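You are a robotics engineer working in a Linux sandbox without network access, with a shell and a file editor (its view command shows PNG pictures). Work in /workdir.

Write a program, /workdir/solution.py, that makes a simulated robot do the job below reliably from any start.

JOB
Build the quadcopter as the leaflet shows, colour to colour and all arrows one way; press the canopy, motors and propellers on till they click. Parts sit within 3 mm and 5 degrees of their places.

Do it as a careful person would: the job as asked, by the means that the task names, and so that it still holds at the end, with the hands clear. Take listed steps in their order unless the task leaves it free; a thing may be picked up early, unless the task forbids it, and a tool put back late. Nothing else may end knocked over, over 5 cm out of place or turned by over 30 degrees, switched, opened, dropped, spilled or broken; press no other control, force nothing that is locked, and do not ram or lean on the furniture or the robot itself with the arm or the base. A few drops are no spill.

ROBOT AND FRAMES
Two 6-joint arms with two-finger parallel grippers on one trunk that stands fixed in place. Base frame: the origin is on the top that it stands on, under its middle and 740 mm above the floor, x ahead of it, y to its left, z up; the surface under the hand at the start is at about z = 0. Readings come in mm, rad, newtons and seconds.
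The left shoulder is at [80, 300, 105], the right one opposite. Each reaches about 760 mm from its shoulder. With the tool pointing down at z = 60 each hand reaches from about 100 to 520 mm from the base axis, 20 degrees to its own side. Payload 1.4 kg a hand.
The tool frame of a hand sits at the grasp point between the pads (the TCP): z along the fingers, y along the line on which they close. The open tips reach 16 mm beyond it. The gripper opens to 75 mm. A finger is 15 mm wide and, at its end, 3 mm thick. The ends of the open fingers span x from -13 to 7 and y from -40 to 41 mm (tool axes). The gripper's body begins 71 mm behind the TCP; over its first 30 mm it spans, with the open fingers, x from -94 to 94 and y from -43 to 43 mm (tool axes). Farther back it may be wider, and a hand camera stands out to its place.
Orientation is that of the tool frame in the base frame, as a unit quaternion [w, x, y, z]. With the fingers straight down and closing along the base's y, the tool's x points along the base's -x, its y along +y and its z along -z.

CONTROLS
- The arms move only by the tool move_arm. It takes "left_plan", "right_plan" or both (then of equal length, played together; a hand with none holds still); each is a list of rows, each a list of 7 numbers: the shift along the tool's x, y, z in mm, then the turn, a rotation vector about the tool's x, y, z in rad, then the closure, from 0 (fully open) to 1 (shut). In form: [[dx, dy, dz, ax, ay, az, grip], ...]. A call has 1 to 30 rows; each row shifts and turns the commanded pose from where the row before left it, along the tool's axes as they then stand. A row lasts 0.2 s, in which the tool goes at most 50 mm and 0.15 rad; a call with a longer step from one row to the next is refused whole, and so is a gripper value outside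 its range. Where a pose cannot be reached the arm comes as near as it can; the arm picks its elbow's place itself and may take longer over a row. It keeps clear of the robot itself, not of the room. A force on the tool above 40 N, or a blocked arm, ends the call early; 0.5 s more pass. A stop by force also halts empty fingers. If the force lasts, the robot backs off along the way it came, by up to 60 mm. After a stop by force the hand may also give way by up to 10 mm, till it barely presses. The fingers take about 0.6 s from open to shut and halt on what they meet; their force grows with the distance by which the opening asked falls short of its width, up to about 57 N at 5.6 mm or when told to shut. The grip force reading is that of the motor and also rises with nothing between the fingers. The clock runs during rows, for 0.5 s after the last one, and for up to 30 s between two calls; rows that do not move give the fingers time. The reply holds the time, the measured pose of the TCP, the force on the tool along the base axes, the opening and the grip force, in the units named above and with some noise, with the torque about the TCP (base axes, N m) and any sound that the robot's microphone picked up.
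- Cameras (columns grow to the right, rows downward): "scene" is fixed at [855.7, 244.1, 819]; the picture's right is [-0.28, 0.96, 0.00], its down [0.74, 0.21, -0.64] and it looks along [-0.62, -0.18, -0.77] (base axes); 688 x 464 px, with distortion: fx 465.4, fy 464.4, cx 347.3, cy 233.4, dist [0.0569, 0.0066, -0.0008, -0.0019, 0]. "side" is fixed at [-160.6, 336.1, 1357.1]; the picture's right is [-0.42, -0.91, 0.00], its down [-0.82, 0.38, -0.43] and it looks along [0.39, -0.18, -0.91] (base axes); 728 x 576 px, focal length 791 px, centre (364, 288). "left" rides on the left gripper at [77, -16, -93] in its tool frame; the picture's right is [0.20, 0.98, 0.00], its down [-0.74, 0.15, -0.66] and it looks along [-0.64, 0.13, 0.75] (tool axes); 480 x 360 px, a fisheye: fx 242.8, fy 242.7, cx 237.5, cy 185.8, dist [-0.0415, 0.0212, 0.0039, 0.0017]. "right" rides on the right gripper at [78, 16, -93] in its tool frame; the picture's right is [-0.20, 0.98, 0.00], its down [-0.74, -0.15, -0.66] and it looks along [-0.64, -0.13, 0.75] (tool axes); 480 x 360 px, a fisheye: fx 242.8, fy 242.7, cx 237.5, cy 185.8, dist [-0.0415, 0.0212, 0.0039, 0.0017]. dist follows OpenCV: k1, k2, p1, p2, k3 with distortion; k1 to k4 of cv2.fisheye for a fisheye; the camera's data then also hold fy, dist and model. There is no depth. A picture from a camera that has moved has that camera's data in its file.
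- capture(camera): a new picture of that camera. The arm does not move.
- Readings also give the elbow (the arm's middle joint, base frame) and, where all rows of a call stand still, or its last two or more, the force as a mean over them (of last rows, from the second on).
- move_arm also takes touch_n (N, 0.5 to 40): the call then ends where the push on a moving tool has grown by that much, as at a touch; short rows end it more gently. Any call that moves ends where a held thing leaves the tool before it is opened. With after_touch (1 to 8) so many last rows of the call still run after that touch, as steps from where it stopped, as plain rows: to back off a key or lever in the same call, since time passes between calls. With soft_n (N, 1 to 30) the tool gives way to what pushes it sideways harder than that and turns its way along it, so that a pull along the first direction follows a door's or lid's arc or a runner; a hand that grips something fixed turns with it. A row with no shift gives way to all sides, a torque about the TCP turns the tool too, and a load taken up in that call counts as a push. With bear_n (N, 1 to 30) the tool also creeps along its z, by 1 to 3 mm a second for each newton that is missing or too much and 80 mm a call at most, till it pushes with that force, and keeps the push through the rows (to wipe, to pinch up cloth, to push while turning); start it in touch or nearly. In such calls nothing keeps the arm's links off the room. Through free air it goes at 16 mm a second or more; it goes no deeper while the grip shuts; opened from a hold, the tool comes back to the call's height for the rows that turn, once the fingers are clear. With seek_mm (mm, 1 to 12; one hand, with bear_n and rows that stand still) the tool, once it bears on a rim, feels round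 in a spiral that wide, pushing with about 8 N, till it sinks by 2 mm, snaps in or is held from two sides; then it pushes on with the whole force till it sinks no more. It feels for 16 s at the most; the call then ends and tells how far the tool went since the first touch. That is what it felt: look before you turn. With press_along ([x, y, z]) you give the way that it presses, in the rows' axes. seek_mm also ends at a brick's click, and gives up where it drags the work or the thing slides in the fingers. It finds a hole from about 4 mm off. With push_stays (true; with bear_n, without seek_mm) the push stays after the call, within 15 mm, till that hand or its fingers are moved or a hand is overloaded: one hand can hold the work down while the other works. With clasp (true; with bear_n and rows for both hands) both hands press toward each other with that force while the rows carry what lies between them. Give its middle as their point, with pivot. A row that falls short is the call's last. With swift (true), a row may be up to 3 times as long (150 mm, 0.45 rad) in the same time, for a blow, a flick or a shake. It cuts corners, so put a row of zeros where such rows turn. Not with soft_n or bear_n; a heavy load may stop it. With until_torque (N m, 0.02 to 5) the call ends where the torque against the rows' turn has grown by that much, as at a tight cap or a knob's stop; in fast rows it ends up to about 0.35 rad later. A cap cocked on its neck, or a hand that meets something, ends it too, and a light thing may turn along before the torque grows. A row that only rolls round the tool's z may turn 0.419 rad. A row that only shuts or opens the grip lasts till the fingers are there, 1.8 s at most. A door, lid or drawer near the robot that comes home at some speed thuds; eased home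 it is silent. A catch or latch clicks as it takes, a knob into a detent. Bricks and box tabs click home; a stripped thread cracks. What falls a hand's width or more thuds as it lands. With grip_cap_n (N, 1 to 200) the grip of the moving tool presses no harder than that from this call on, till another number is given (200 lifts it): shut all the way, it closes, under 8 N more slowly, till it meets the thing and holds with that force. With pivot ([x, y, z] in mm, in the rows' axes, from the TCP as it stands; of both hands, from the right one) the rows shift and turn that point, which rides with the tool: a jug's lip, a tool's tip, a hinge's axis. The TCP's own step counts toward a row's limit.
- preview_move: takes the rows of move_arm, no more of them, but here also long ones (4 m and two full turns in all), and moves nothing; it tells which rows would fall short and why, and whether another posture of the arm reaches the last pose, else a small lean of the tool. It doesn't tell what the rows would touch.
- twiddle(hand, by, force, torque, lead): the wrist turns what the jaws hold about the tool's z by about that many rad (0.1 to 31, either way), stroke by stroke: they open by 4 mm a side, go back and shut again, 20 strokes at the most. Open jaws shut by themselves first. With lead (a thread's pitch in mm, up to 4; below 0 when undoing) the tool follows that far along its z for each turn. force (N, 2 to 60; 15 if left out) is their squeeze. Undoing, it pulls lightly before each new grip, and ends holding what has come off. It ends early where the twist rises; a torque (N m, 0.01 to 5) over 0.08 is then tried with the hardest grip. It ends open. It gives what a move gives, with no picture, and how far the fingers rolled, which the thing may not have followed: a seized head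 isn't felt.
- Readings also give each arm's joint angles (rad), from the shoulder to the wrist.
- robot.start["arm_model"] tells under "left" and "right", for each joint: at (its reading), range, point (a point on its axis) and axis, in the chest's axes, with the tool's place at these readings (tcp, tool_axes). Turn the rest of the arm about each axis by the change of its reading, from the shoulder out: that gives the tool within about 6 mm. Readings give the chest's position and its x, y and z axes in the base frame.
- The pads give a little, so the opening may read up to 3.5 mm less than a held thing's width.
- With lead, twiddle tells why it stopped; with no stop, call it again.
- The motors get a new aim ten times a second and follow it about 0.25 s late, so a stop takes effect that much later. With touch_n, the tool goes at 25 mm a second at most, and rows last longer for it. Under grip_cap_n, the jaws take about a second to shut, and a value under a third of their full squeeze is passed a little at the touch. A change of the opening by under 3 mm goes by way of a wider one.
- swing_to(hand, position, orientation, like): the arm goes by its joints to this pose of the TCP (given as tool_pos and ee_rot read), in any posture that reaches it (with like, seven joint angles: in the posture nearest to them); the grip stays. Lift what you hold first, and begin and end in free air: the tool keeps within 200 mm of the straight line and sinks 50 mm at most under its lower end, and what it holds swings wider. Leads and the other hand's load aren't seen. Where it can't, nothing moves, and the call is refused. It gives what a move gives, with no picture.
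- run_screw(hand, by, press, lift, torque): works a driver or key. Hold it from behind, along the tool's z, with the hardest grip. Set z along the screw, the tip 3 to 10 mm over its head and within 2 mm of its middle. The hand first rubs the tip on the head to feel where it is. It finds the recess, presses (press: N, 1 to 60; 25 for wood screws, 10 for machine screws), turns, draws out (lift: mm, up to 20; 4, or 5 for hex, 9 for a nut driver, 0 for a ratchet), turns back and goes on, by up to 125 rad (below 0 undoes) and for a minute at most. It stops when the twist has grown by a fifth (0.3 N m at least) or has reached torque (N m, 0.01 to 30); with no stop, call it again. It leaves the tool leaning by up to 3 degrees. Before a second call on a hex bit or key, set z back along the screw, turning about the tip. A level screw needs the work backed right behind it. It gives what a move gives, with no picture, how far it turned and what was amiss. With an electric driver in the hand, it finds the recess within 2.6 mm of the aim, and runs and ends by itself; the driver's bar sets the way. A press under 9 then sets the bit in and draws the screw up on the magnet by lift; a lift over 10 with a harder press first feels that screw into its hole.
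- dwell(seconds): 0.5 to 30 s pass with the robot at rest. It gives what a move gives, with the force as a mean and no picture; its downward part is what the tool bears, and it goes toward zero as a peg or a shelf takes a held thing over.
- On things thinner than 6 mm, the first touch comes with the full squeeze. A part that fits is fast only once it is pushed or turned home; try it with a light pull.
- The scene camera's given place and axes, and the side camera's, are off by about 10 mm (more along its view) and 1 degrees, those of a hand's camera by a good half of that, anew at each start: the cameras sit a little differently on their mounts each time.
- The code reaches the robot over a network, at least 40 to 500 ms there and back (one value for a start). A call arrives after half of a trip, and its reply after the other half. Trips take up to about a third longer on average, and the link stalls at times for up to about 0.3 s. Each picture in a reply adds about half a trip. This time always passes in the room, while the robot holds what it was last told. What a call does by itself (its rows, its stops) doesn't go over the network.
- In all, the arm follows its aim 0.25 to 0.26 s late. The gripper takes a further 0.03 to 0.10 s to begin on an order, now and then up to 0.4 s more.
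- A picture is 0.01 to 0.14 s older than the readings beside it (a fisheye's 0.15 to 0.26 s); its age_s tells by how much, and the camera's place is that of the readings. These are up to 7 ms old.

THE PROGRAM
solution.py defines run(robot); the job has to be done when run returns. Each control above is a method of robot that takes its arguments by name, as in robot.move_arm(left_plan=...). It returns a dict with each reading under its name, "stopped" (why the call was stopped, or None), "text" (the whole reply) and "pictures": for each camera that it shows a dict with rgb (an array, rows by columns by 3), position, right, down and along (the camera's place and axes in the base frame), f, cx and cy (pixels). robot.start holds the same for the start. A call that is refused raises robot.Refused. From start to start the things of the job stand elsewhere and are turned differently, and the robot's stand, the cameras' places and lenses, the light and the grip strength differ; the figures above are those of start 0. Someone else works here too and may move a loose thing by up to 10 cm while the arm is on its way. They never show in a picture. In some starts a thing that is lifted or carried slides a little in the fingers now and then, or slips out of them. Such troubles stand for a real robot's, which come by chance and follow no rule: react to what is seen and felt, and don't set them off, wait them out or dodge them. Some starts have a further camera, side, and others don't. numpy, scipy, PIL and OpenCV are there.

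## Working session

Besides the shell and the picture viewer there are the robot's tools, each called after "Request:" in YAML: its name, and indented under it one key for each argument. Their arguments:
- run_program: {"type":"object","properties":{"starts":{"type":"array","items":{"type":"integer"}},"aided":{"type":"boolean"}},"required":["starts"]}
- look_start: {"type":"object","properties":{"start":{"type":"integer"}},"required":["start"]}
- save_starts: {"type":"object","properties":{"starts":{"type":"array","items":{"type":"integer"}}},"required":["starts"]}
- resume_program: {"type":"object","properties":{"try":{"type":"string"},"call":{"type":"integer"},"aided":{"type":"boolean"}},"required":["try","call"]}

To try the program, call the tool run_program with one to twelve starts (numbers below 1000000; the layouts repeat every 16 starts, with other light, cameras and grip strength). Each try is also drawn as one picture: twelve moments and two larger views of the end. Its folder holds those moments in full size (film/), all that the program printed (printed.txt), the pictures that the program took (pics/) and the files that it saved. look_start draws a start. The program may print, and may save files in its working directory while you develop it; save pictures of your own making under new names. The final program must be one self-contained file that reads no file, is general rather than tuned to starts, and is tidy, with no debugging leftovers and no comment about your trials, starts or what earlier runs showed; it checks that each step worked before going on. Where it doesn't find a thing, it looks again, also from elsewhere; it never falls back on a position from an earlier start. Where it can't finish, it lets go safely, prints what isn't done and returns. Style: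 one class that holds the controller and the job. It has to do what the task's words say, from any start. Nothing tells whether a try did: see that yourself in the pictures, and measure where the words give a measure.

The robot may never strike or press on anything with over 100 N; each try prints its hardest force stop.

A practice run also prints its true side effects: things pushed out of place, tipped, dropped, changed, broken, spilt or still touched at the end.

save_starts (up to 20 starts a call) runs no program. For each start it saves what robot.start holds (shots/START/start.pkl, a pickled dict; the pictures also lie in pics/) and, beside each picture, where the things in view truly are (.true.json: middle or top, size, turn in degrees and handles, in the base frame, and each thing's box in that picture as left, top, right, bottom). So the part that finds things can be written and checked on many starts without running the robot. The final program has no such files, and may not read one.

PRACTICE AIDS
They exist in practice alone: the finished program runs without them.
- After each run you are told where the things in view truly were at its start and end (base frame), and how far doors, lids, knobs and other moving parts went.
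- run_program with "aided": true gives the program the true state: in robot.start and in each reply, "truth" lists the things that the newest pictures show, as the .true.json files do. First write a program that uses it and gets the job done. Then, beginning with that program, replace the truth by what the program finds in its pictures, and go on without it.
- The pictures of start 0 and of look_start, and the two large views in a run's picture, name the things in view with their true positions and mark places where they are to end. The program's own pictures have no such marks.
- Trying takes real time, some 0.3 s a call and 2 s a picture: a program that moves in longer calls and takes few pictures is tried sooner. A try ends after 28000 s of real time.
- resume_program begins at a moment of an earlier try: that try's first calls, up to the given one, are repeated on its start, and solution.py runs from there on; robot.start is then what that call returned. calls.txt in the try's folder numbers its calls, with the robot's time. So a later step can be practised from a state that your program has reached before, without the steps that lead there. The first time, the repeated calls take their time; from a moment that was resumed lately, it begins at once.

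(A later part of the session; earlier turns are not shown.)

```bash
cd /workdir; cat src/a_geom.py src/b_models.py
```

```text
"""Builds the quadcopter kit with two soft arms and their hand cameras.

Each part is a small model of convex solids whose colour edges are fitted to the pictures.
One Kalman filter holds the places of the parts together with the errors of both arms, so
every picture also calibrates the arm that took it. Lengths are in mm, angles in rad.
"""
from contextlib import suppress
from functools import lru_cache
from itertools import combinations, product
from types import SimpleNamespace as Record

import cv2
import numpy as np
from numpy.linalg import inv, norm, solve
from scipy.spatial import ConvexHull
from scipy.spatial.transform import Rotation

# ---------------------------------------------------------------------------- poses

DOWN = np.diag([-1.0, 1.0, -1.0, 1.0])


def pose(place=(0, 0, 0), turn=(0, 0, 0)):
    """The 4x4 pose with this origin and this rotation vector."""
    result = np.eye(4)
    result[:3, :3] = cv2.Rodrigues(np.array(turn, float))[0]
    result[:3, 3] = place
    return result


def yawed(angle, place=(0, 0, 0)):
    return pose(place, (0, 0, angle))


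def raised(start, height):
    return pose((0, 0, height)) @ start


def from_axes(axes, place):
    return pose(place, Rotation.from_matrix(np.array(axes).T).as_rotvec())


def nudged(start, step):
    """A pose shifted by step[:3] and turned about its own origin by step[3:]."""
    result = pose(turn=step[3:]) @ start
    result[:3, 3] = start[:3, 3] + step[:3]
    return result


def gap(goal, start):
    """The step (or steps, for stacks of poses) that nudges start onto goal."""
    shift = goal[..., :3, 3] - start[..., :3, 3]
    turn = Rotation.from_matrix((goal[..., :3, :3] @ start[..., :3, :3].swapaxes(-1, -2)).reshape(-1, 3, 3))
    return np.concatenate([shift, turn.as_rotvec().reshape(shift.shape)], -1)


def apply(where, points):
    return points @ where[..., :3, :3].swapaxes(-1, -2) + where[..., None, :3, 3]


def tilt_of(where):
    return np.arccos(np.clip(where[..., 2, 2], -1, 1))


def unit(vectors):
    return vectors / (norm(vectors, axis=-1, keepdims=True) + 1e-12)


def ramp(value, low, high):
    return np.clip((value - low) / (high - low), 0, 1)


def spread(*sigmas):
    return np.diag(np.square(sigmas, dtype=float))


# ---------------------------------------------------------------------------- the kit

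PAINTS = ["plain", "red", "green", "yellow", "blue", "purple", "dark", "white"]
DARK = PAINTS.index("dark")
CUPS = {"red": (-62, -62), "green": (62, -62), "yellow": (-62, 62), "blue": (62, 62)}
SIDES = (1, -1)


def ring(radius, z, x=0, y=0, count=16):
    angles = np.arange(count) * 2 * np.pi / count
    radius *= 1 + (np.pi / count) ** 2 / 3
    return [(x + radius * np.cos(a), y + radius * np.sin(a), z) for a in angles]


def rod(radius, low, high, x=0, y=0, count=16):
    return ring(radius, low, x, y, count) + ring(radius, high, x, y, count)


def prism(corners, *heights):
    return [(x, y, z) for z in heights for x, y in corners]


def oblong(half_x, half_y, radius=0, x=0, y=0):
    return [(x + i * (half_x - radius + radius * np.cos(a)), y + j * (half_y - radius + radius * np.sin(a)))
            for i in SIDES for j in SIDES for a in np.linspace(0, np.pi / 2, 4 if radius else 1)]


def arrow(tip, neck, tail, head, stem, z, paint):
    return [(prism([(0, tip), (head, neck), (-head, neck)], z, z + .1), paint),
            (prism([(i * stem, y) for i in SIDES for y in (neck - .5, tail)], z, z + .1), paint)]


def make_shape(solids):
    """Edges and faces of a list of (corners, paint); a 'shaded' paint is a darker patch."""
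    ends, normals, owner, planes = [], [], [], []
    for index, (corners, _) in enumerate(solids):
        hull = ConvexHull(corners)
        faces = hull.equations
        for (face, corner), other in np.ndenumerate(hull.neighbors):
            if other > face and faces[face, :3] @ faces[other, :3] < .99999:
                ends.append(hull.points[np.delete(hull.simplices[face], corner)])
                normals.append(faces[[face, other], :3])
                owner.append(index)
        planes.append(np.unique(faces.round(5), axis=0))
    return Record(solids=solids, ends=np.array(ends), normals=np.array(normals), owner=np.array(owner),
                  corners=np.vstack([corners for corners, _ in solids]),
                  planes=np.vstack(planes).astype(np.float32),
                  first=np.cumsum([0] + [len(p) for p in planes[:-1]]),
                  paint=np.array([PAINTS.index(paint.split()[-1]) for _, paint in solids] + [0]),
                  shade=np.array([paint.startswith("shaded") for _, paint in solids] + [0]))


def frame_solids():
    """All parts stand on their z = 0, and their arrows point along -y."""
    solids = [(prism(oblong(30, 40, 8), 11, 16), "dark"), (prism(oblong(17, 25), 16, 20), "dark"),
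              (prism([(15.1, -39), (-15.1, -39), (9, -62), (-9, -62)], 11, 16), "dark")]
    for colour, (x, y) in CUPS.items():
        i, j = np.sign([x, y])
        boom = [(i * (d + k * 4.63), j * (d - k * 4.63)) for d in (20, 55) for k in SIDES]
        solids += [(prism(boom, 11, 15.9), "dark"),
                   (rod(12.05, 11, 24.1, x, y, 20), colour),
                   (rod(9.1, 24.1, 24.15, x, y, 20), "shaded " + colour),
                   (rod(3.3, 16, 36, i * 18.5, j * 28, 10), "yellow"),
                   (rod(1.8, 36, 41.5, i * 18.5, j * 28, 8), "plain")]
    return solids + arrow(-59, -49, -41, 7.8, 2.7, 16, "white")


def battery_solids():
    def block(half_x, half_y, top):
        section = (half_x - 2, 18.3 - top), (half_x, 2), (half_x, top - 2), (half_x - 2, top)
        return [(i * x, j * half_y, z) for i in SIDES for j in SIDES for x, z in section]
    return [(block(14.1, 22, 18.15), "plain"), (block(14.2, 11.25, 18.25), "purple")]


def board_solids():
    solids = [(prism(oblong(23.6, 33.2, 4.1), 0, 2.2), "green"), (prism(oblong(10, 10, y=8), 2.2, 14), "plain")]
    solids += [(prism(oblong(3.1, 5.8, x=i * 18, y=-.5), 2.2, 2.6), "dark") for i in SIDES]
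    solids += [(rod(4, 2.2, 2.25, i * 18.5, j * 28.1, 12), "plain") for i in SIDES for j in SIDES]
    return solids + arrow(-29.2, -17, -7.2, 9.4, 3.3, 2.2, "white")


def canopy_solids():
    shell = (prism(oblong(27.5, 36.9, 7), 0, 35) + prism(oblong(25.6, 34.9, 5), 42)
             + prism(oblong(20.8, 30, 2.2), 45))
    solids = [(shell, "white"), (prism(oblong(15, 1, y=-36.1), 17.5, 30.6), "dark")]
    solids += [(prism(oblong(27.7, 14.1, y=5.1), z, z + 2.7), "dark") for z in (12.2, 17.2, 22.1, 27.1)]
    return solids + arrow(-17.6, 1.65, 16.9, 14.7, 5.25, 45, "yellow")


def motor_solids(colour):
    return [(rod(8.2, 0, 22.1) + ring(7.3, 23.6), "plain"), (rod(8.3, 10.6, 22.1), colour),
            (rod(6.47, 23.6, 23.65), "dark"), (rod(3.44, 23.6, 23.7, count=12), "plain"),
            (rod(1.8, 23.6, 30, count=8), "plain")]


def propeller_solids(colour):
    pitch = .31 * np.sign(np.prod(CUPS[colour]))
    widths = (3.8, 2.1), (11, 4.8), (19, 6.3), (26, 5.9), (32, 4.1), (36, 1.6)
    blade = np.array([(x, k * w, 11 + k * w * pitch + z) for x, w in widths for k in SIDES for z in (-.5, .5)])
    hub = rod(6.3, 0, 14.6, count=12) + ring(4.4, 16.3, count=12)
    return [(hub, colour), (blade, colour), (blade * [-1, -1, 1], colour)]


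@lru_cache(maxsize=None)
def finger_shape(opening):
    """Both fingers in the tool frame, from sections (z, back x, inner y, outer y, back's outer y)."""
    sections = [[(6.4, y, z), (6.4, outer, z), (back, y, z), (back, thin, z)] for z, back, y, outer, thin in (
        (16, -5.5, -.2, 2.9, 2), (-10.1, -28.5, .6, 7.5, 4.6), (-53, -67.2, 3.5, 25.5, 11.5),
        (-61.2, -82, 3.5, 25.4, 11.5))]
    return make_shape([((np.array(a + b) + [0, opening / 2, 0]) * [1, side, 1], "dark")
                       for side in SIDES for a, b in zip(sections, sections[1:])])


def cast(shape, where, origin, directions):
    """For each ray, the distance to the shape and the solid that it meets (-1: none)."""
    start = ((origin - where[:3, 3]) @ where[:3, :3]).astype(np.float32)
    slope = shape.planes[:, :3] @ (directions @ where[:3, :3]).astype(np.float32).T + np.float32(1e-9)
    along = -(shape.planes[:, :3] @ start + shape.planes[:, 3])[:, None] / slope
    enter = np.maximum.reduceat(np.where(slope < 0, along, -1e6), shape.first)
    leave = np.minimum.reduceat(np.where(slope > 0, along, 1e6), shape.first)
    enter[(enter > leave) | (enter < 0)] = 1e6
    return enter.min(0), np.where(enter.min(0) < 1e6, enter.argmin(0), -1)


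def distance_to(shape, points, most):
    """About how far each point, in the shape's frame, lies outside it; farther than most counts as most."""
    distance = np.full(points.shape[:-1], float(most))
    near = ((points > shape.corners.min(0) - most) & (points < shape.corners.max(0) + most)).all(-1)
    distance[near] = np.min([(points[near] @ planes[:, :3].T + planes[:, 3]).max(1)
                             for planes in np.split(shape.planes, shape.first[1:])], 0)
    return distance
```

```bash
cd /workdir; cat src/c_vision.py src/d_arm.py
```

```text
# ---------------------------------------------------------------------------- pictures


def make_view(picture, camera):
    """A hand camera's picture, taken from the pose camera, with one map for each paint."""
    rgb = picture["rgb"].astype(np.float32)
    r, g, b = cv2.split(cv2.GaussianBlur(rgb, (0, 0), .6) + 6)
    maps = np.stack([0 * r, ramp(1 - np.maximum(g, b) / r, .22, .5), ramp(1 - np.maximum(r, b) / g, .02, .25),
                     ramp(1 - b / np.minimum(r, g), .1, .62) * ramp(g / r, .42, .52) * ramp(r / g, .8, .9),
                     ramp(1 - np.maximum(r, g) / b, .1, .32) * ramp(g / r, .88, .98),
                     ramp(1 - g / np.minimum(r, b), .03, .2) * ramp(b / r, .95, 1.1),
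                     -1.6 * np.log(np.maximum(np.maximum(r, g), b)), 1.6 * np.log(b)])
    height, width = r.shape
    y, x = np.mgrid[:height, :width]
    clear = np.hypot(x - picture["cx"], y - picture["cy"]) < 1.12 * picture["f"]
    clear &= (x > 1) & (x < width - 2) & (y > 1) & (y < .8 * height)
    return Record(camera=camera, rgb=rgb, maps=maps, clear=clear, lens=np.array(picture["dist"], float),
                  focal=np.array([picture["f"], picture["fy"]]), centre=np.array([picture["cx"], picture["cy"]]))


def project(view, points):
    local = (points - view.camera[:3, 3]) @ view.camera[:3, :3]
    radius = np.hypot(local[..., 0], local[..., 1]) + 1e-9
    angle = np.minimum(np.arctan2(radius, local[..., 2]), 1.6)
    bent = angle * np.polyval([*view.lens[::-1], 1], angle ** 2)
    return local[..., :2] * (bent / radius)[..., None] * view.focal + view.centre


def rays(view, pixels):
    bent = ((pixels - view.centre) / view.focal).reshape(-1, 1, 2)
    flat = cv2.fisheye.undistortPoints(bent, np.eye(3), view.lens)[:, 0]
    return unit(np.c_[flat, np.ones(len(flat))]) @ view.camera[:3, :3].T


def on_level(view, pixels, z):
    """Where the rays through these pixels meet the height z."""
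    ways, eye = rays(view, pixels), view.camera[:3, 3]
    return eye + ways * ((z - eye[2]) / np.minimum(ways[:, 2], -1e-3))[:, None]


def cells(view, pixels):
    index = np.clip(np.rint(pixels).astype(int), 0, np.array(view.clear.shape[::-1]) - 1)
    return index[..., 1], index[..., 0]


def silhouette(view, shape, where, grow=3):
    ends = apply(where, shape.ends)
    pixels = project(view, np.linspace(ends[:, 0], ends[:, 1], 4, axis=1)).round().astype(np.int32)
    mask = np.zeros(view.clear.shape, np.uint8)
    for solid in range(len(shape.first)):
        cv2.fillConvexPoly(mask, cv2.convexHull(pixels[shape.owner == solid].reshape(-1, 2)), 1)
    return cv2.dilate(mask, cv2.getStructuringElement(cv2.MORPH_ELLIPSE, (2 * grow + 1,) * 2)) > 0


def outline(view, shape, where, others=(), step=2):
    """Points on the shape's visible edges between two paints; others (shape, pose) may hide them."""
    eye = view.camera[:3, 3]
    start, end = apply(where, shape.ends).swapaxes(0, 1)
    facing = np.einsum("efk,ek->ef", shape.normals @ where[:3, :3].T, eye - start) > 0
    sharp = shape.normals.prod(1).sum(1) < .75
    edge = np.flatnonzero((facing[:, 0] != facing[:, 1]) | (facing.all(1) & sharp))
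    length = np.minimum(norm(project(view, start[edge]) - project(view, end[edge]), axis=1), 300)
    count = np.maximum(np.rint(length / step), 1).astype(int)
    share = np.concatenate([(np.arange(n) + .5) / n for n in count])
    weight, edge = np.repeat(length / count / 2, count), np.repeat(edge, count)
    points = start[edge] + share[:, None] * (end - start)[edge]
    pixels = project(view, points)
    normal = unit(project(view, points + .01 * (end - start)[edge]) - pixels)[:, ::-1] * [1, -1]

    ways = rays(view, np.vstack([pixels, pixels - .8 * normal, pixels + .8 * normal]))
    depth, solid = (x.reshape(3, -1) for x in cast(shape, where, eye, ways))
    paint, shade = shape.paint[solid[1:]], shape.shade[solid[1:]]
    paint = np.where(paint[0] == paint[1], DARK * shade, paint)
    distance = norm(points - eye, axis=1) - 1.5
    keep = (paint[0] != paint[1]) & (solid[1:] == shape.owner[edge]).any(0) & (depth[0] > distance) & (weight > .1)
    whole = weight[keep].sum() + 1e-9
    keep &= view.clear[cells(view, pixels)]
    for other, there in others:
        index = np.flatnonzero(keep)
        far, hit = (x.reshape(3, -1) for x in cast(other, there, eye, ways[np.tile(keep, 3)]))
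        paint[:, index] = np.where(far[1:] < depth[1:, index], other.paint[hit[1:]], paint[:, index])
        depth[:, index] = np.minimum(far, depth[:, index])
    keep &= (paint[0] != paint[1]) & (depth[0] > distance)
    return Record(points=points[keep], pixels=pixels[keep], normal=normal[keep], paint=paint[:, keep],
                  weight=weight[keep], shown=weight[keep].sum() / whole)


def contrast(view, edges, pixels):
    """How well each edge point's two paints show on either side of each of its trial pixels."""
    one, two = cells(view, pixels - 1.5 * edges.normal[:, None]), cells(view, pixels + 1.5 * edges.normal[:, None])
    paint = edges.paint[:, :, None]
    change = np.clip(view.maps[(paint, *one)] - view.maps[(paint, *two)], -1, 1)
    trust = np.where(paint == 0, 0, np.where(paint < DARK, 1, .25))
    return (change[0] * trust[0] - change[1] * trust[1]) / trust.sum(0) * (view.clear[one] & view.clear[two])


def best_shift(view, edges, reach, depths):
    """The edge points' pixels, slid and scaled as a whole to where they match best."""
    line = np.arange(-reach, reach + .1, 2)
    shifts = np.array(list(product(line, line)))
    ray = unit(edges.points.mean(0) - view.camera[:3, 3])
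    scaled = [project(view, edges.points + depth * ray) for depth in depths]
    scores = np.array([edges.weight @ contrast(view, edges, pixels[:, None] + shifts) for pixels in scaled])
    depth, shift = np.unravel_index(np.argmax(scores * (1 - .1 * (shifts ** 2).sum(1) / reach ** 2)), scores.shape)
    return scaled[depth] + shifts[shift]


def match(view, edges, pixels, reach):
    """The nearest fitting picture edge across each edge point, and how sure it is (0 to 1)."""
    steps = np.arange(-reach - 1, reach + 1.1, .5)
    normal = edges.normal[:, None]
    line = pixels[:, None] + steps[:, None] * normal
    colour = np.mean([cv2.remap(view.rgb, (line + side * normal[..., ::-1] * [1, -1]).astype(np.float32), None,
                                cv2.INTER_CUBIC) for side in (-.7, 0, .7)], 0).clip(0)
    light = colour ** 2.1
    slope = norm(light[:, 3:] - light[:, :-3], axis=2)
    before, here, after = slope[:, :-2], slope[:, 1:-1], slope[:, 2:]
    peak = (here >= before) & (here > after)
    offset = steps[1:-4] + .75 + .25 * peak * (before - after) / np.minimum(before - 2 * here + after, -1e-3)
    found = pixels[:, None] + offset[..., None] * normal
    strength = norm(colour[:, 4:-1] - colour[:, 1:-4], axis=2)
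    quality = contrast(view, edges, found) * peak * ramp(strength, 4, 12)
    best = np.arange(len(found)), np.argmax(quality * (1 - .4 * (offset / reach) ** 2) * strength ** .25, 1)
    return found[best], ramp(quality[best], .1, .35)


def fit(view, shape, prior, doubt, others=(), search=0, reaches=(5, 3, 2), depths=(0,), step=2):
    """Fits a shape's pose to a picture; the score is the share of its edges that were found."""
    where, information = prior, inv(doubt)
    for turn, reach in enumerate(reaches):
        edges = outline(view, shape, where, others, step)
        if len(edges.weight) < 10:
            return Record(pose=prior, doubt=doubt, score=0, shown=0, size=0)
        pixels = best_shift(view, edges, search, depths) if search and not turn else edges.pixels
        found, sure = match(view, edges, pixels, reach)
        local = apply(inv(where), edges.points)
        for count in range(5):
            points = apply(where, local)
            across = (project(view, points + .01 * np.eye(4, 3)[:, None]) * edges.normal).sum(2)
            miss = (found * edges.normal).sum(1) - across[3]
            slope = 100 * (across[:3] - across[3]).T
            slope = np.c_[slope, np.cross(points - where[:3, 3], slope)]
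            scale = max(reach / 2 / (count + 1), .5) if turn or count else 1e3
            weight = edges.weight * sure / (1 + (miss / scale) ** 2) ** 2
            total = information + slope.T @ (weight[:, None] * slope)
            where = nudged(where, solve(total, slope.T @ (weight * miss) - information @ gap(where, prior)))
    score = np.average(sure * (np.abs(miss) < 1), weights=edges.weight)
    return Record(pose=where, doubt=inv(total), score=score, shown=edges.shown, size=edges.weight.sum())


def patches(view, paint, free):
    """The pixels of each patch of this paint within the mask free."""
    level = view.maps[PAINTS.index(paint)]
    ground = cv2.medianBlur((255 * level).astype(np.uint8), 61) / 255
    mask = ((level > np.clip(ground + .28, .45, .85)) & free).astype(np.uint8)
    count, labels = cv2.connectedComponents(cv2.dilate(mask, np.ones((3, 3), np.uint8)))
    labels *= mask
    sizes = np.bincount(labels.ravel(), minlength=count)
    return [np.argwhere(labels == label)[:, ::-1] for label in range(1, count) if sizes[label] >= 8]


# ---------------------------------------------------------------------------- arms

JOINTS = [0, 1, 3, 4, 5, 6]
STIFFNESS = np.array([80, 80, 80, 10, 10, 10]) * 1e3  # N mm / rad
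TRAIL = np.array([4, 10, 7, 8, 7, 6]) * 1e-3  # how far friction keeps a joint behind its aim
# An arm's errors, row by row: joint offsets, sag per N m, backlash, the pose of its foot,
# the pose of its hand, and a rest that changes with the posture.
ERROR_MEAN = np.array([[0, 0, 0, 0, 0, 0], [0, 1e-3, 0, .01, .01, 0], [-3e-3, -6e-4, -4e-4, -1e-3, -1e-3, -1e-3],
                       [0, 0, 0, 0, -.012, 0], [0, 0, 0, 0, 0, 0], [0, 0, 0, 0, 0, 0]]).ravel()
ERROR_SIGMA = np.array([[.02, .02, .02, .05, .05, .05], [0, 1e-3, 1e-3, 5e-3, 6e-3, 4e-3], [5e-4] * 6,
                        [7, 5, 2, .004, .006, 0], [.7, .7, .7, .004, .004, .004], [.6, .6, .4, .003, .003, .003]]).ravel()
ERRORS = len(ERROR_MEAN)


def make_arm(name, start):
    model = start["arm_model"][name]
    chest = from_axes(start["chest axes"], start["chest position"])
    zero, limits, points, axes = (np.array(model[key], float)[JOINTS] for key in ("at", "range", "point", "axis"))
    points, axes = apply(chest, points), unit(axes) @ chest[:3, :3].T
    twists = np.zeros((6, 4, 4))
    twists[:, :3, :3] = np.cross(np.eye(3), axes[:, None])
    twists[:, :3, 3] = np.cross(points, axes)
    return Record(name=name, side=np.sign(points[0, 1]), zero=zero, low=limits[:, 0], high=limits[:, 1],
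                  points=points, axes=axes, twists=twists, tool=chest @ from_axes(model["tool_axes"], model["tcp"]),
                  errors=ERROR_MEAN.copy(), angles=zero.copy(), trail=TRAIL.copy(), bias=np.zeros(6),
                  aim=None, command=None, goal=None, grip=0.0, opening=75.0, load=None, camera=None, camera_score=-1)


def linkage(arm, angles):
    """The tool's pose as the robot reads it, and the joints' axes and points, for (stacks of) angles."""
    where, axes, points = np.eye(4), [], []
    for k, twist in enumerate(arm.twists):
        turn = (angles[..., k] - arm.zero[k])[..., None, None]
        where = where @ (np.eye(4) + np.sin(turn) * twist + (1 - np.cos(turn)) * (twist @ twist))
        axes.append(where[..., :3, :3] @ arm.axes[k])
        points.append(where[..., :3, :3] @ arm.points[k] + where[..., :3, 3])
    return where @ arm.tool, np.stack(axes, -2), np.stack(points, -2)


def true_tool(arm, angles, pull=0, change=0):
    """The tool's true pose and its Jacobian; pull is the joints' aim less their angles."""
    offset, sag, backlash, foot, hand, rest = (arm.errors + change).reshape(6, 6)
    tool, axes, points = linkage(arm, angles)
    middles = np.concatenate([(points[..., 1:4, :] + points[..., 2:5, :]) / 2, apply(tool, np.array([[0, 0, -110]]))], -2)
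    weights = np.array([11.8, 9.8, 6.9, 7.8]) * (np.arange(6)[:, None] <= [1, 2, 3, 5])
    moment = weights @ middles - weights.sum(1)[:, None] * points
    load = (axes[..., 1] * moment[..., 0] - axes[..., 0] * moment[..., 1]) / 1e3
    tool, axes, points = linkage(arm, angles + offset + sag * load + backlash * np.tanh(pull / .004))
    jacobian = np.concatenate([np.cross(axes, tool[..., None, :3, 3] - points), axes], -1).swapaxes(-1, -2)
    stand = pose(arm.points[0] + foot[:3], foot[3:]) @ pose(-arm.points[0])
    return stand @ tool @ pose(*(hand + rest).reshape(2, 3)), jacobian


def joint_angles(arm, goals, angles=None, margin=.03):
    """Angles for (stacks of) true tool poses, and by how much each falls short; place goes before turn."""
    if angles is None:
        x, y = np.moveaxis(goals[..., :2, 3] - arm.points[0, :2], -1, 0)
        angles = np.multiply.outer(np.arctan2(y, x) * arm.axes[0, 2], np.eye(6)[0]) + [0, .3, 1.6, 1.1, 1.57, 0]
    low, high, scale = arm.low + margin, arm.high - margin, np.array([1, 1, 1, 50, 50, 50])
    for _ in range(24):
        tool, jacobian = true_tool(arm, angles)
        miss, free = gap(goals, tool) * scale, np.ones(angles.shape, bool)
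        if np.abs(miss).max() < .02:
            break
        for _ in range(2):
            usable = (jacobian * scale[:, None] * free[..., None, :]).swapaxes(-1, -2)
            step = solve(usable @ usable.swapaxes(-1, -2) + 20 * np.eye(6), usable @ miss[..., None])[..., 0]
            free &= ~((angles <= low) & (step < 0) | (angles >= high) & (step > 0))
        angles = np.clip(angles + step / np.maximum(np.abs(step).max(-1, keepdims=True) / .4, 1), low, high)
    return angles, norm(miss, axis=-1)


@lru_cache(maxsize=None)
def hand_points(opening, side):
    """Points on the fingers, their rack, the camera and the wrist of the left (1) or right (-1) hand."""
    ends = finger_shape(opening).ends
    fingers = np.unique(np.linspace(ends[:, 0], ends[:, 1], 4).reshape(-1, 3).round(), axis=0)
    rack = list(product(np.linspace(-94, 34, 5), (-43, 0, 43), (-71, -100)))
    camera = list(product((62, 96), (-36 * side, 4 * side), (-76, -112)))
    wrist = list(product((-100, -45, 0), (-40, 40), (-160, -230)))
    return np.vstack([fingers, rack, camera, wrist])


def in_steps(arm, start, end, stride):
    """Joint angles from start to end, in steps that each move the tool by stride at most."""
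    tools = linkage(arm, np.linspace(start, end, 9))[0]
    count = 8 * (norm(gap(tools[1:], tools[:-1]).reshape(-1, 2, 3), axis=2) / [stride, .14]).max()
    return np.linspace(start, end, int(count) + 2)[1:]


def closure(opening):
    return float(np.clip(1 - opening / 75, 0, 1))
```

```bash
cd /workdir; cat src/e_job.py
```

```text
# ---------------------------------------------------------------------------- the job

ANY_TURN = np.radians(np.arange(0, 360, 15))
NO_TURN, HALF_TURNS, QUARTER_TURNS = ANY_TURN[:1], ANY_TURN[::12], ANY_TURN[::6]
# For each kind of part:
#   level, span  height and least and greatest length of the patch of colour that gives it away
#   facings      turns that it may have against the length of that patch
#   rock         how far it may be tilted where it stands
#   radius       of a round part, which may also lie on its side
#   grips, at    turns of the hand round it, and the place of the finger tips on it
#   width        between the fingers
#   alike        turns that leave it as good as before
#   entry, seat  its height over the frame's feet where it first meets its place, and when home
#   clicks       whether it snaps in there
KINDS = {
    "frame": dict(rock=.002),
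    "battery": dict(level=15, span=(20, 50), facings=QUARTER_TURNS[:2], rock=.01, radius=0,
                    grips=HALF_TURNS + np.pi / 2, at=(0, 0, 9), width=28, alike=HALF_TURNS,
                    entry=23, seat=16, clicks=False),
    "board": dict(level=6, span=(45, 95), facings=QUARTER_TURNS, rock=.12, radius=0,
                  grips=QUARTER_TURNS, at=(0, 8, 4.5), width=21, alike=NO_TURN, entry=42, seat=36, clicks=False),
    "canopy": dict(level=45, span=(20, 48), facings=ANY_TURN[::2], rock=.01, radius=0,
                   grips=HALF_TURNS + np.pi / 2, at=(0, 0, 20), width=55, alike=NO_TURN,
                   entry=40, seat=16, clicks=True),
    "motor": dict(level=16, span=(7, 38), facings=NO_TURN, rock=.01, radius=8.3,
                  grips=ANY_TURN, at=(0, 0, 12.5), width=16.5, alike=ANY_TURN, entry=24, seat=16, clicks=True),
    "propeller": dict(level=11, span=(22, 95), facings=NO_TURN, rock=.06, radius=6.3,
                      grips=HALF_TURNS, at=(0, 0, 5), width=12.5, alike=ANY_TURN, entry=46, seat=38, clicks=True),
}
LEANS = np.radians([-30, -20, -10, 0, 10, 20, 30])  # of the hand about the line on which it closes
CANTS = np.radians([0, -13, 13, -25, 25])  # across that line: the part turns along as the fingers close
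SAFE_HEIGHT = 78  # of the lowest point of hand and load on the way
# Survey views: turn of the arm toward the middle (degrees), reach, height, outward lean (degrees).
NEAR_VIEWS = [(-14, 300, 150, 15), (22, 300, 150, 15), (58, 300, 150, 15),
              (85, 170, 140, 0), (25, 170, 140, 0), (-35, 170, 140, 0)]
FAR_VIEWS = [(turn, 320, 170, 32) for turn in (-35, -10, 15, 40)]
PARK = (-35, 200, 130, 0)
CELL = 5
TABLE = np.moveaxis(np.mgrid[90:460:CELL, -400:401:CELL, :1][..., 0], 0, -1)  # where a part may be put down
DETOUR = 20  # the cost of putting a part down to take it anew


def make_thing(kind, paint, solids, place=(0, 0)):
    """A part or the frame; while an arm is its holder, local is its pose in the tool frame."""
    return Record(name=f"{paint} {kind}" if any(place) else kind, kind=kind, paint=paint, shape=make_shape(solids),
                  place=place, pose=None, lost=True, handled=False, holder=None, local=None, doubt=None, **KINDS[kind])


def grasp(tips, turn, lean):
    return yawed(turn, tips) @ pose(turn=(0, -lean, 0)) @ DOWN @ pose((0, 0, -16))


def standing_grasps(part, turns):
    """Tool poses on a standing part, by turn round it and by lean."""
    return np.array([[raised(grasp(part.at, turn, lean), 6 * abs(np.sin(lean))) for lean in LEANS] for turn in turns])


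def lying_grasps(part):
    """Tool poses on a part that lies with its y up, and the width held: a motor's can, or a propeller's blade."""
    if part.kind == "motor":
        tools, width = [grasp((0, -10, -3), side * np.pi / 2, side * lean) for side in SIDES for lean in (0, .6)], 16.5
    else:
        tools, width = [grasp((side * 19, -11, -3), turn, lean)
                        for side in SIDES for turn in HALF_TURNS for lean in LEANS], 2
    return pose(turn=(-np.pi / 2, 0, 0)) @ np.array(tools), width


class QuadcopterBuilder:
    """Finds the parts, and mounts them one by one in the leaflet's order."""

    def __init__(self, robot):
        self.robot = robot
        self.arms = [make_arm(name, robot.start) for name in ("left", "right")]
        self.frame = make_thing("frame", "dark", frame_solids())
        self.parts = [make_thing("battery", "purple", battery_solids()), make_thing("board", "green", board_solids()),
                      make_thing("canopy", "yellow", canopy_solids())]
        for kind, solids in (("motor", motor_solids), ("propeller", propeller_solids)):
            self.parts += [make_thing(kind, colour, solids(colour), cup) for colour, cup in CUPS.items()]
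        sizes = [ERRORS] * len(self.arms) + [6] * len(self.things)
        for owner, end, size in zip(self.arms + self.things, np.cumsum(sizes), sizes):
            owner.slots = np.arange(end - size, end)
        self.doubt = spread(*ERROR_SIGMA, *ERROR_SIGMA, *[0] * 6 * len(self.things))
        self.levels = dict.fromkeys(CUPS.values(), 22)
        self.bare = np.zeros(TABLE.shape[:2], bool)
        self.unseen_views = [(arm, self.station(arm, *view)) for arm in self.arms for view in NEAR_VIEWS]
        self.working, self.heard, self.failed = self.arms[0], "", []
        self.read(robot.start)
        for arm in self.arms:
            self.aim_at_rest(arm)
            self.find_camera(arm, robot.start["pictures"][arm.name])

    # ------------------------------------------------------------------------ estimates

    @property
    def things(self):
        """The frame with all that is mounted on it, and the parts that are still to go."""
        return [self.frame] + self.parts

    def tool(self, arm, change=0):
        return true_tool(arm, arm.angles, arm.aim - arm.bias - arm.angles, change)[0]

    def where(self, thing):
        return self.tool(thing.holder) @ thing.local if thing.holder else thing.pose

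    def seat(self, part, turn=0):
        return self.frame.pose @ yawed(turn, (*part.place, part.seat))

    def others(self, skipped):
        return [(thing.shape, self.where(thing)) for thing in self.things
                if thing.pose is not None and thing is not skipped]

    def forget(self, slots, keep, fresh):
        self.doubt[slots] *= keep
        self.doubt[:, slots] *= keep
        self.doubt[np.ix_(slots, slots)] += fresh

    def read(self, reply):
        """Takes in a reply's readings; the tool's place is given more finely than the angles."""
        self.heard += reply.get("heard") or ""
        for arm in self.arms:
            angles = np.array(reply[arm.name + "_joint angles"])[JOINTS]
            tool, axes, points = linkage(arm, angles)
            levers = np.cross(axes, tool[:3, 3] - points)
            angles += (reply[arm.name + "_tool_pos"] - tool[:3, 3]) @ np.linalg.pinv(levers)
            keep = np.exp(-norm(angles - arm.angles) / .5)
            arm.errors[-6:] *= keep
            self.forget(arm.slots[-6:], keep, (1 - keep ** 2) * spread(*ERROR_SIGMA[-6:]))
            arm.angles, arm.opening = angles, reply[arm.name + "_gripper_width"]

    def expectation(self, view, thing, where, fresh=None):
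        """How a thing's pose, as this view shows it, hangs on the filter's state, and its doubt."""
        slope = np.zeros((6, len(self.doubt)))
        lever = where[:3, 3] - self.tool(view.arm)[:3, 3]
        slope[:, view.arm.slots] = -np.c_[view.slope[:, :3] + np.cross(view.slope[:, 3:], lever), view.slope[:, 3:]].T
        slope[:, thing.slots] = np.eye(6) * (fresh is None)
        doubt = slope @ self.doubt @ slope.T + spread(.25, .25, .4, .004, .004, .004)
        return slope, doubt if fresh is None else doubt + fresh

    def fuse(self, view, thing, found):
        slope, doubt = self.expectation(view, thing, thing.pose)
        gain = self.doubt @ slope.T @ inv(doubt)
        change = gain @ gap(found.pose, thing.pose)
        self.doubt -= .99 * gain @ (doubt - found.doubt) @ gain.T
        self.doubt = (self.doubt + self.doubt.T) / 2
        for arm in self.arms:
            arm.errors += change[arm.slots]
        for other in self.things:
            if other.pose is not None:
                other.pose = nudged(other.pose, change[other.slots])
        view.camera = self.tool(view.arm) @ view.arm.camera
        view.seen.add(thing.name)
        thing.lost = False

    # ------------------------------------------------------------------------ looking

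    def find_camera(self, arm, picture):
        """Finds the camera's true place on the hand from its picture of the open fingers."""
        given = from_axes([picture[axis] for axis in ("right", "down", "along")], picture["position"])
        view = make_view(picture, inv(linkage(arm, arm.angles)[0]) @ given)
        found = fit(view, finger_shape(round(arm.opening)), pose(), spread(8, 8, 8, .012, .012, .012), search=30,
                    reaches=(12, 8, 5, 3, 2), depths=range(-20, 21, 5), step=4)
        if found.score > arm.camera_score:
            arm.camera, arm.camera_score = inv(found.pose) @ view.camera, found.score

    def take_view(self, arm):
        picture = self.robot.capture(camera=arm.name)["pictures"][arm.name]
        if arm.camera_score < .6 and arm.opening > 72:
            self.find_camera(arm, picture)
        tool = self.tool(arm)
        view = make_view(picture, tool @ arm.camera)
        view.arm, view.seen, view.patches = arm, set(), {}
        view.clear &= ~silhouette(view, finger_shape(round(arm.opening)), tool)
        view.slope = gap(np.array([self.tool(arm, change) for change in 1e-5 * np.eye(ERRORS)]), tool) * 1e5
        return view

    def look(self, arm):
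        """Takes a picture and brings all that it shows up to date; returns the names of the things seen."""
        view = self.take_view(arm)
        if arm.load:
            self.track_load(view, arm.load)
        for thing in self.things:
            if thing.pose is not None and not thing.holder:
                self.track(view, thing)
        for thing in self.things:
            if thing.lost:
                self.detect(view, thing)
        if not arm.load:
            self.map_table(view)
        return view.seen

    def track(self, view, thing):
        """Looks for a thing where it is thought to be, and checks which way its arrow points."""
        distance = norm(thing.pose[:3, 3] - view.camera[:3, 3])
        corners = project(view, apply(thing.pose, thing.shape.corners))
        if distance > 400 or view.clear[cells(view, corners)].mean() < .15:
            return
        doubt = self.expectation(view, thing, thing.pose)[1]
        search = int(np.clip(3 * view.focal[0] / distance * np.sqrt(doubt.diagonal()[:3].max()), 4, 30))
        priors = [thing.pose @ yawed(turn) for turn in (HALF_TURNS if thing.kind in ("board", "canopy") else NO_TURN)]
        fits = [fit(view, thing.shape, prior, doubt, self.others(thing), search, (min(search, 8), 3, 2))
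                for prior in priors]
        found = fits[0]
        if fits[-1].score > max(found.score + .05, .6) and found.shown > .6:
            thing.pose, found = priors[-1], fits[-1]
        if found.score > .5 and (found.shown > .3 or found.size > 60):
            self.fuse(view, thing, found)
        elif found.shown > .6 and distance < 260:
            thing.lost = True

    def track_load(self, view, part):
        """Finds how a part sits between the fingers; it may have slid."""
        in_hand = Record(**{**vars(view), "camera": view.arm.camera})
        fingers = [(finger_shape(round(view.arm.opening)), pose())]
        stayed = fit(in_hand, part.shape, part.local, part.doubt, fingers, 4)
        slid = fit(in_hand, part.shape, part.local, part.doubt + spread(3, .3, 3, .02, .15, .02), fingers, 20,
                   (8, 5, 3, 2))
        found = slid if slid.score > stayed.score + .08 else stayed
        if found.score > .35:
            part.local, part.doubt = found.pose, found.doubt + spread(.1, .1, .1, .004, .004, .004)
            view.seen.add(part.name)

    def map_table(self, view):
        """Notes which cells of the table show no edge."""
        light = np.log(cv2.GaussianBlur(view.rgb, (0, 0), 1) + 20)
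        smooth = cv2.morphologyEx(light, cv2.MORPH_GRADIENT, np.ones((5, 5))).max(2) < .2
        at = cells(view, project(view, TABLE))
        clear = cv2.erode(view.clear.astype(np.uint8), np.ones((7, 7))) > 0
        shown = clear[at] & (norm(TABLE - view.camera[:3, 3], axis=2) < 1.5 * view.camera[2, 3])
        self.bare[shown] = smooth[at][shown]

    def spots(self, view, paint, level, span):
        """Middle and direction of each unexplained patch of a paint that has this length at this height."""
        key = paint, len(view.seen)
        if key not in view.patches:
            free = view.clear.copy()
            for thing in self.things:
                if thing.name in view.seen and (thing is not self.frame or not self.parts[0].handled):
                    free &= ~silhouette(view, thing.shape, self.where(thing))
            view.patches[key] = patches(view, paint, free)
        for pixels in view.patches[key]:
            middle, size, angle = cv2.minAreaRect(on_level(view, pixels, level)[:, :2].astype(np.float32))
            within_reach = min(norm(middle - arm.points[0, :2]) for arm in self.arms) < 620
            if span[0] < max(size) < span[1] and within_reach and norm([*middle, level] - view.camera[:3, 3]) < 420:
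                yield np.array(middle), np.radians(angle + 90 * (size[1] > size[0]))

    def frame_guesses(self, view):
        """Poses of the frame that would explain two patches of colour as two of its corners."""
        corners = [(complex(*cup), complex(*middle)) for colour, cup in CUPS.items()
                   for middle, _ in self.spots(view, colour, self.levels[cup], (14, 2 * self.levels[cup]))]
        for (one, one_at), (two, two_at) in combinations(corners, 2):
            if one != two and .85 < abs((two_at - one_at) / (two - one)) < 1.15:
                turn = (two_at - one_at) / (two - one)
                middle = one_at - turn * one
                yield yawed(np.angle(turn), (middle.real, middle.imag, 0)), .2, self.frame.rock, 0

    def part_guesses(self, view, part):
        """Poses of a part that would explain a patch, each with its doubts in height and tilt and a handicap."""
        for middle, angle in self.spots(view, part.paint, part.level + 2, part.span):
            for turn in part.facings:
                yield yawed(angle + turn, (*middle, 2)), 2.5 + 20 * part.rock, part.rock + .08 * part.handled, 0
        if part.radius:
            lying = pose((0, 0, part.radius), (np.pi / 2, 0, 0)) @ pose((0, 0, -part.level))
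            for middle, angle in self.spots(view, part.paint, part.radius + 2, part.span):
                for turn in HALF_TURNS if part.kind == "propeller" else ANY_TURN[::3]:
                    yield yawed(angle + turn, (*middle, 2)) @ lying, 2.5, .05, .04
        if part.handled:
            for middle, angle in self.spots(view, part.paint, part.level + part.seat, part.span):
                if norm(middle - self.frame.pose[:2, 3]) < 100:
                    for turn in part.facings:
                        yield yawed(angle + turn, (*middle, part.seat + 3)), 8, .15, .04

    def detect(self, view, thing):
        """Looks for a thing all over a picture."""
        best, needed, others = None, .55, self.others(thing)
        guesses = self.frame_guesses(view) if thing is self.frame else self.part_guesses(view, thing)
        for guess, height, rock, handicap in guesses:
            fresh = spread(20, 20, height, rock, rock, .3)
            doubt = self.expectation(view, thing, guess, fresh)[1]
            found = fit(view, thing.shape, guess, doubt, others, 10, (8, 5, 3, 2))
            if found.score - handicap > needed and found.shown > .6:
                best, needed = (guess, fresh, found), found.score - handicap
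        if best:
            thing.pose, fresh, found = best
            self.forget(thing.slots, 0, fresh)
            self.fuse(view, thing, found)
```

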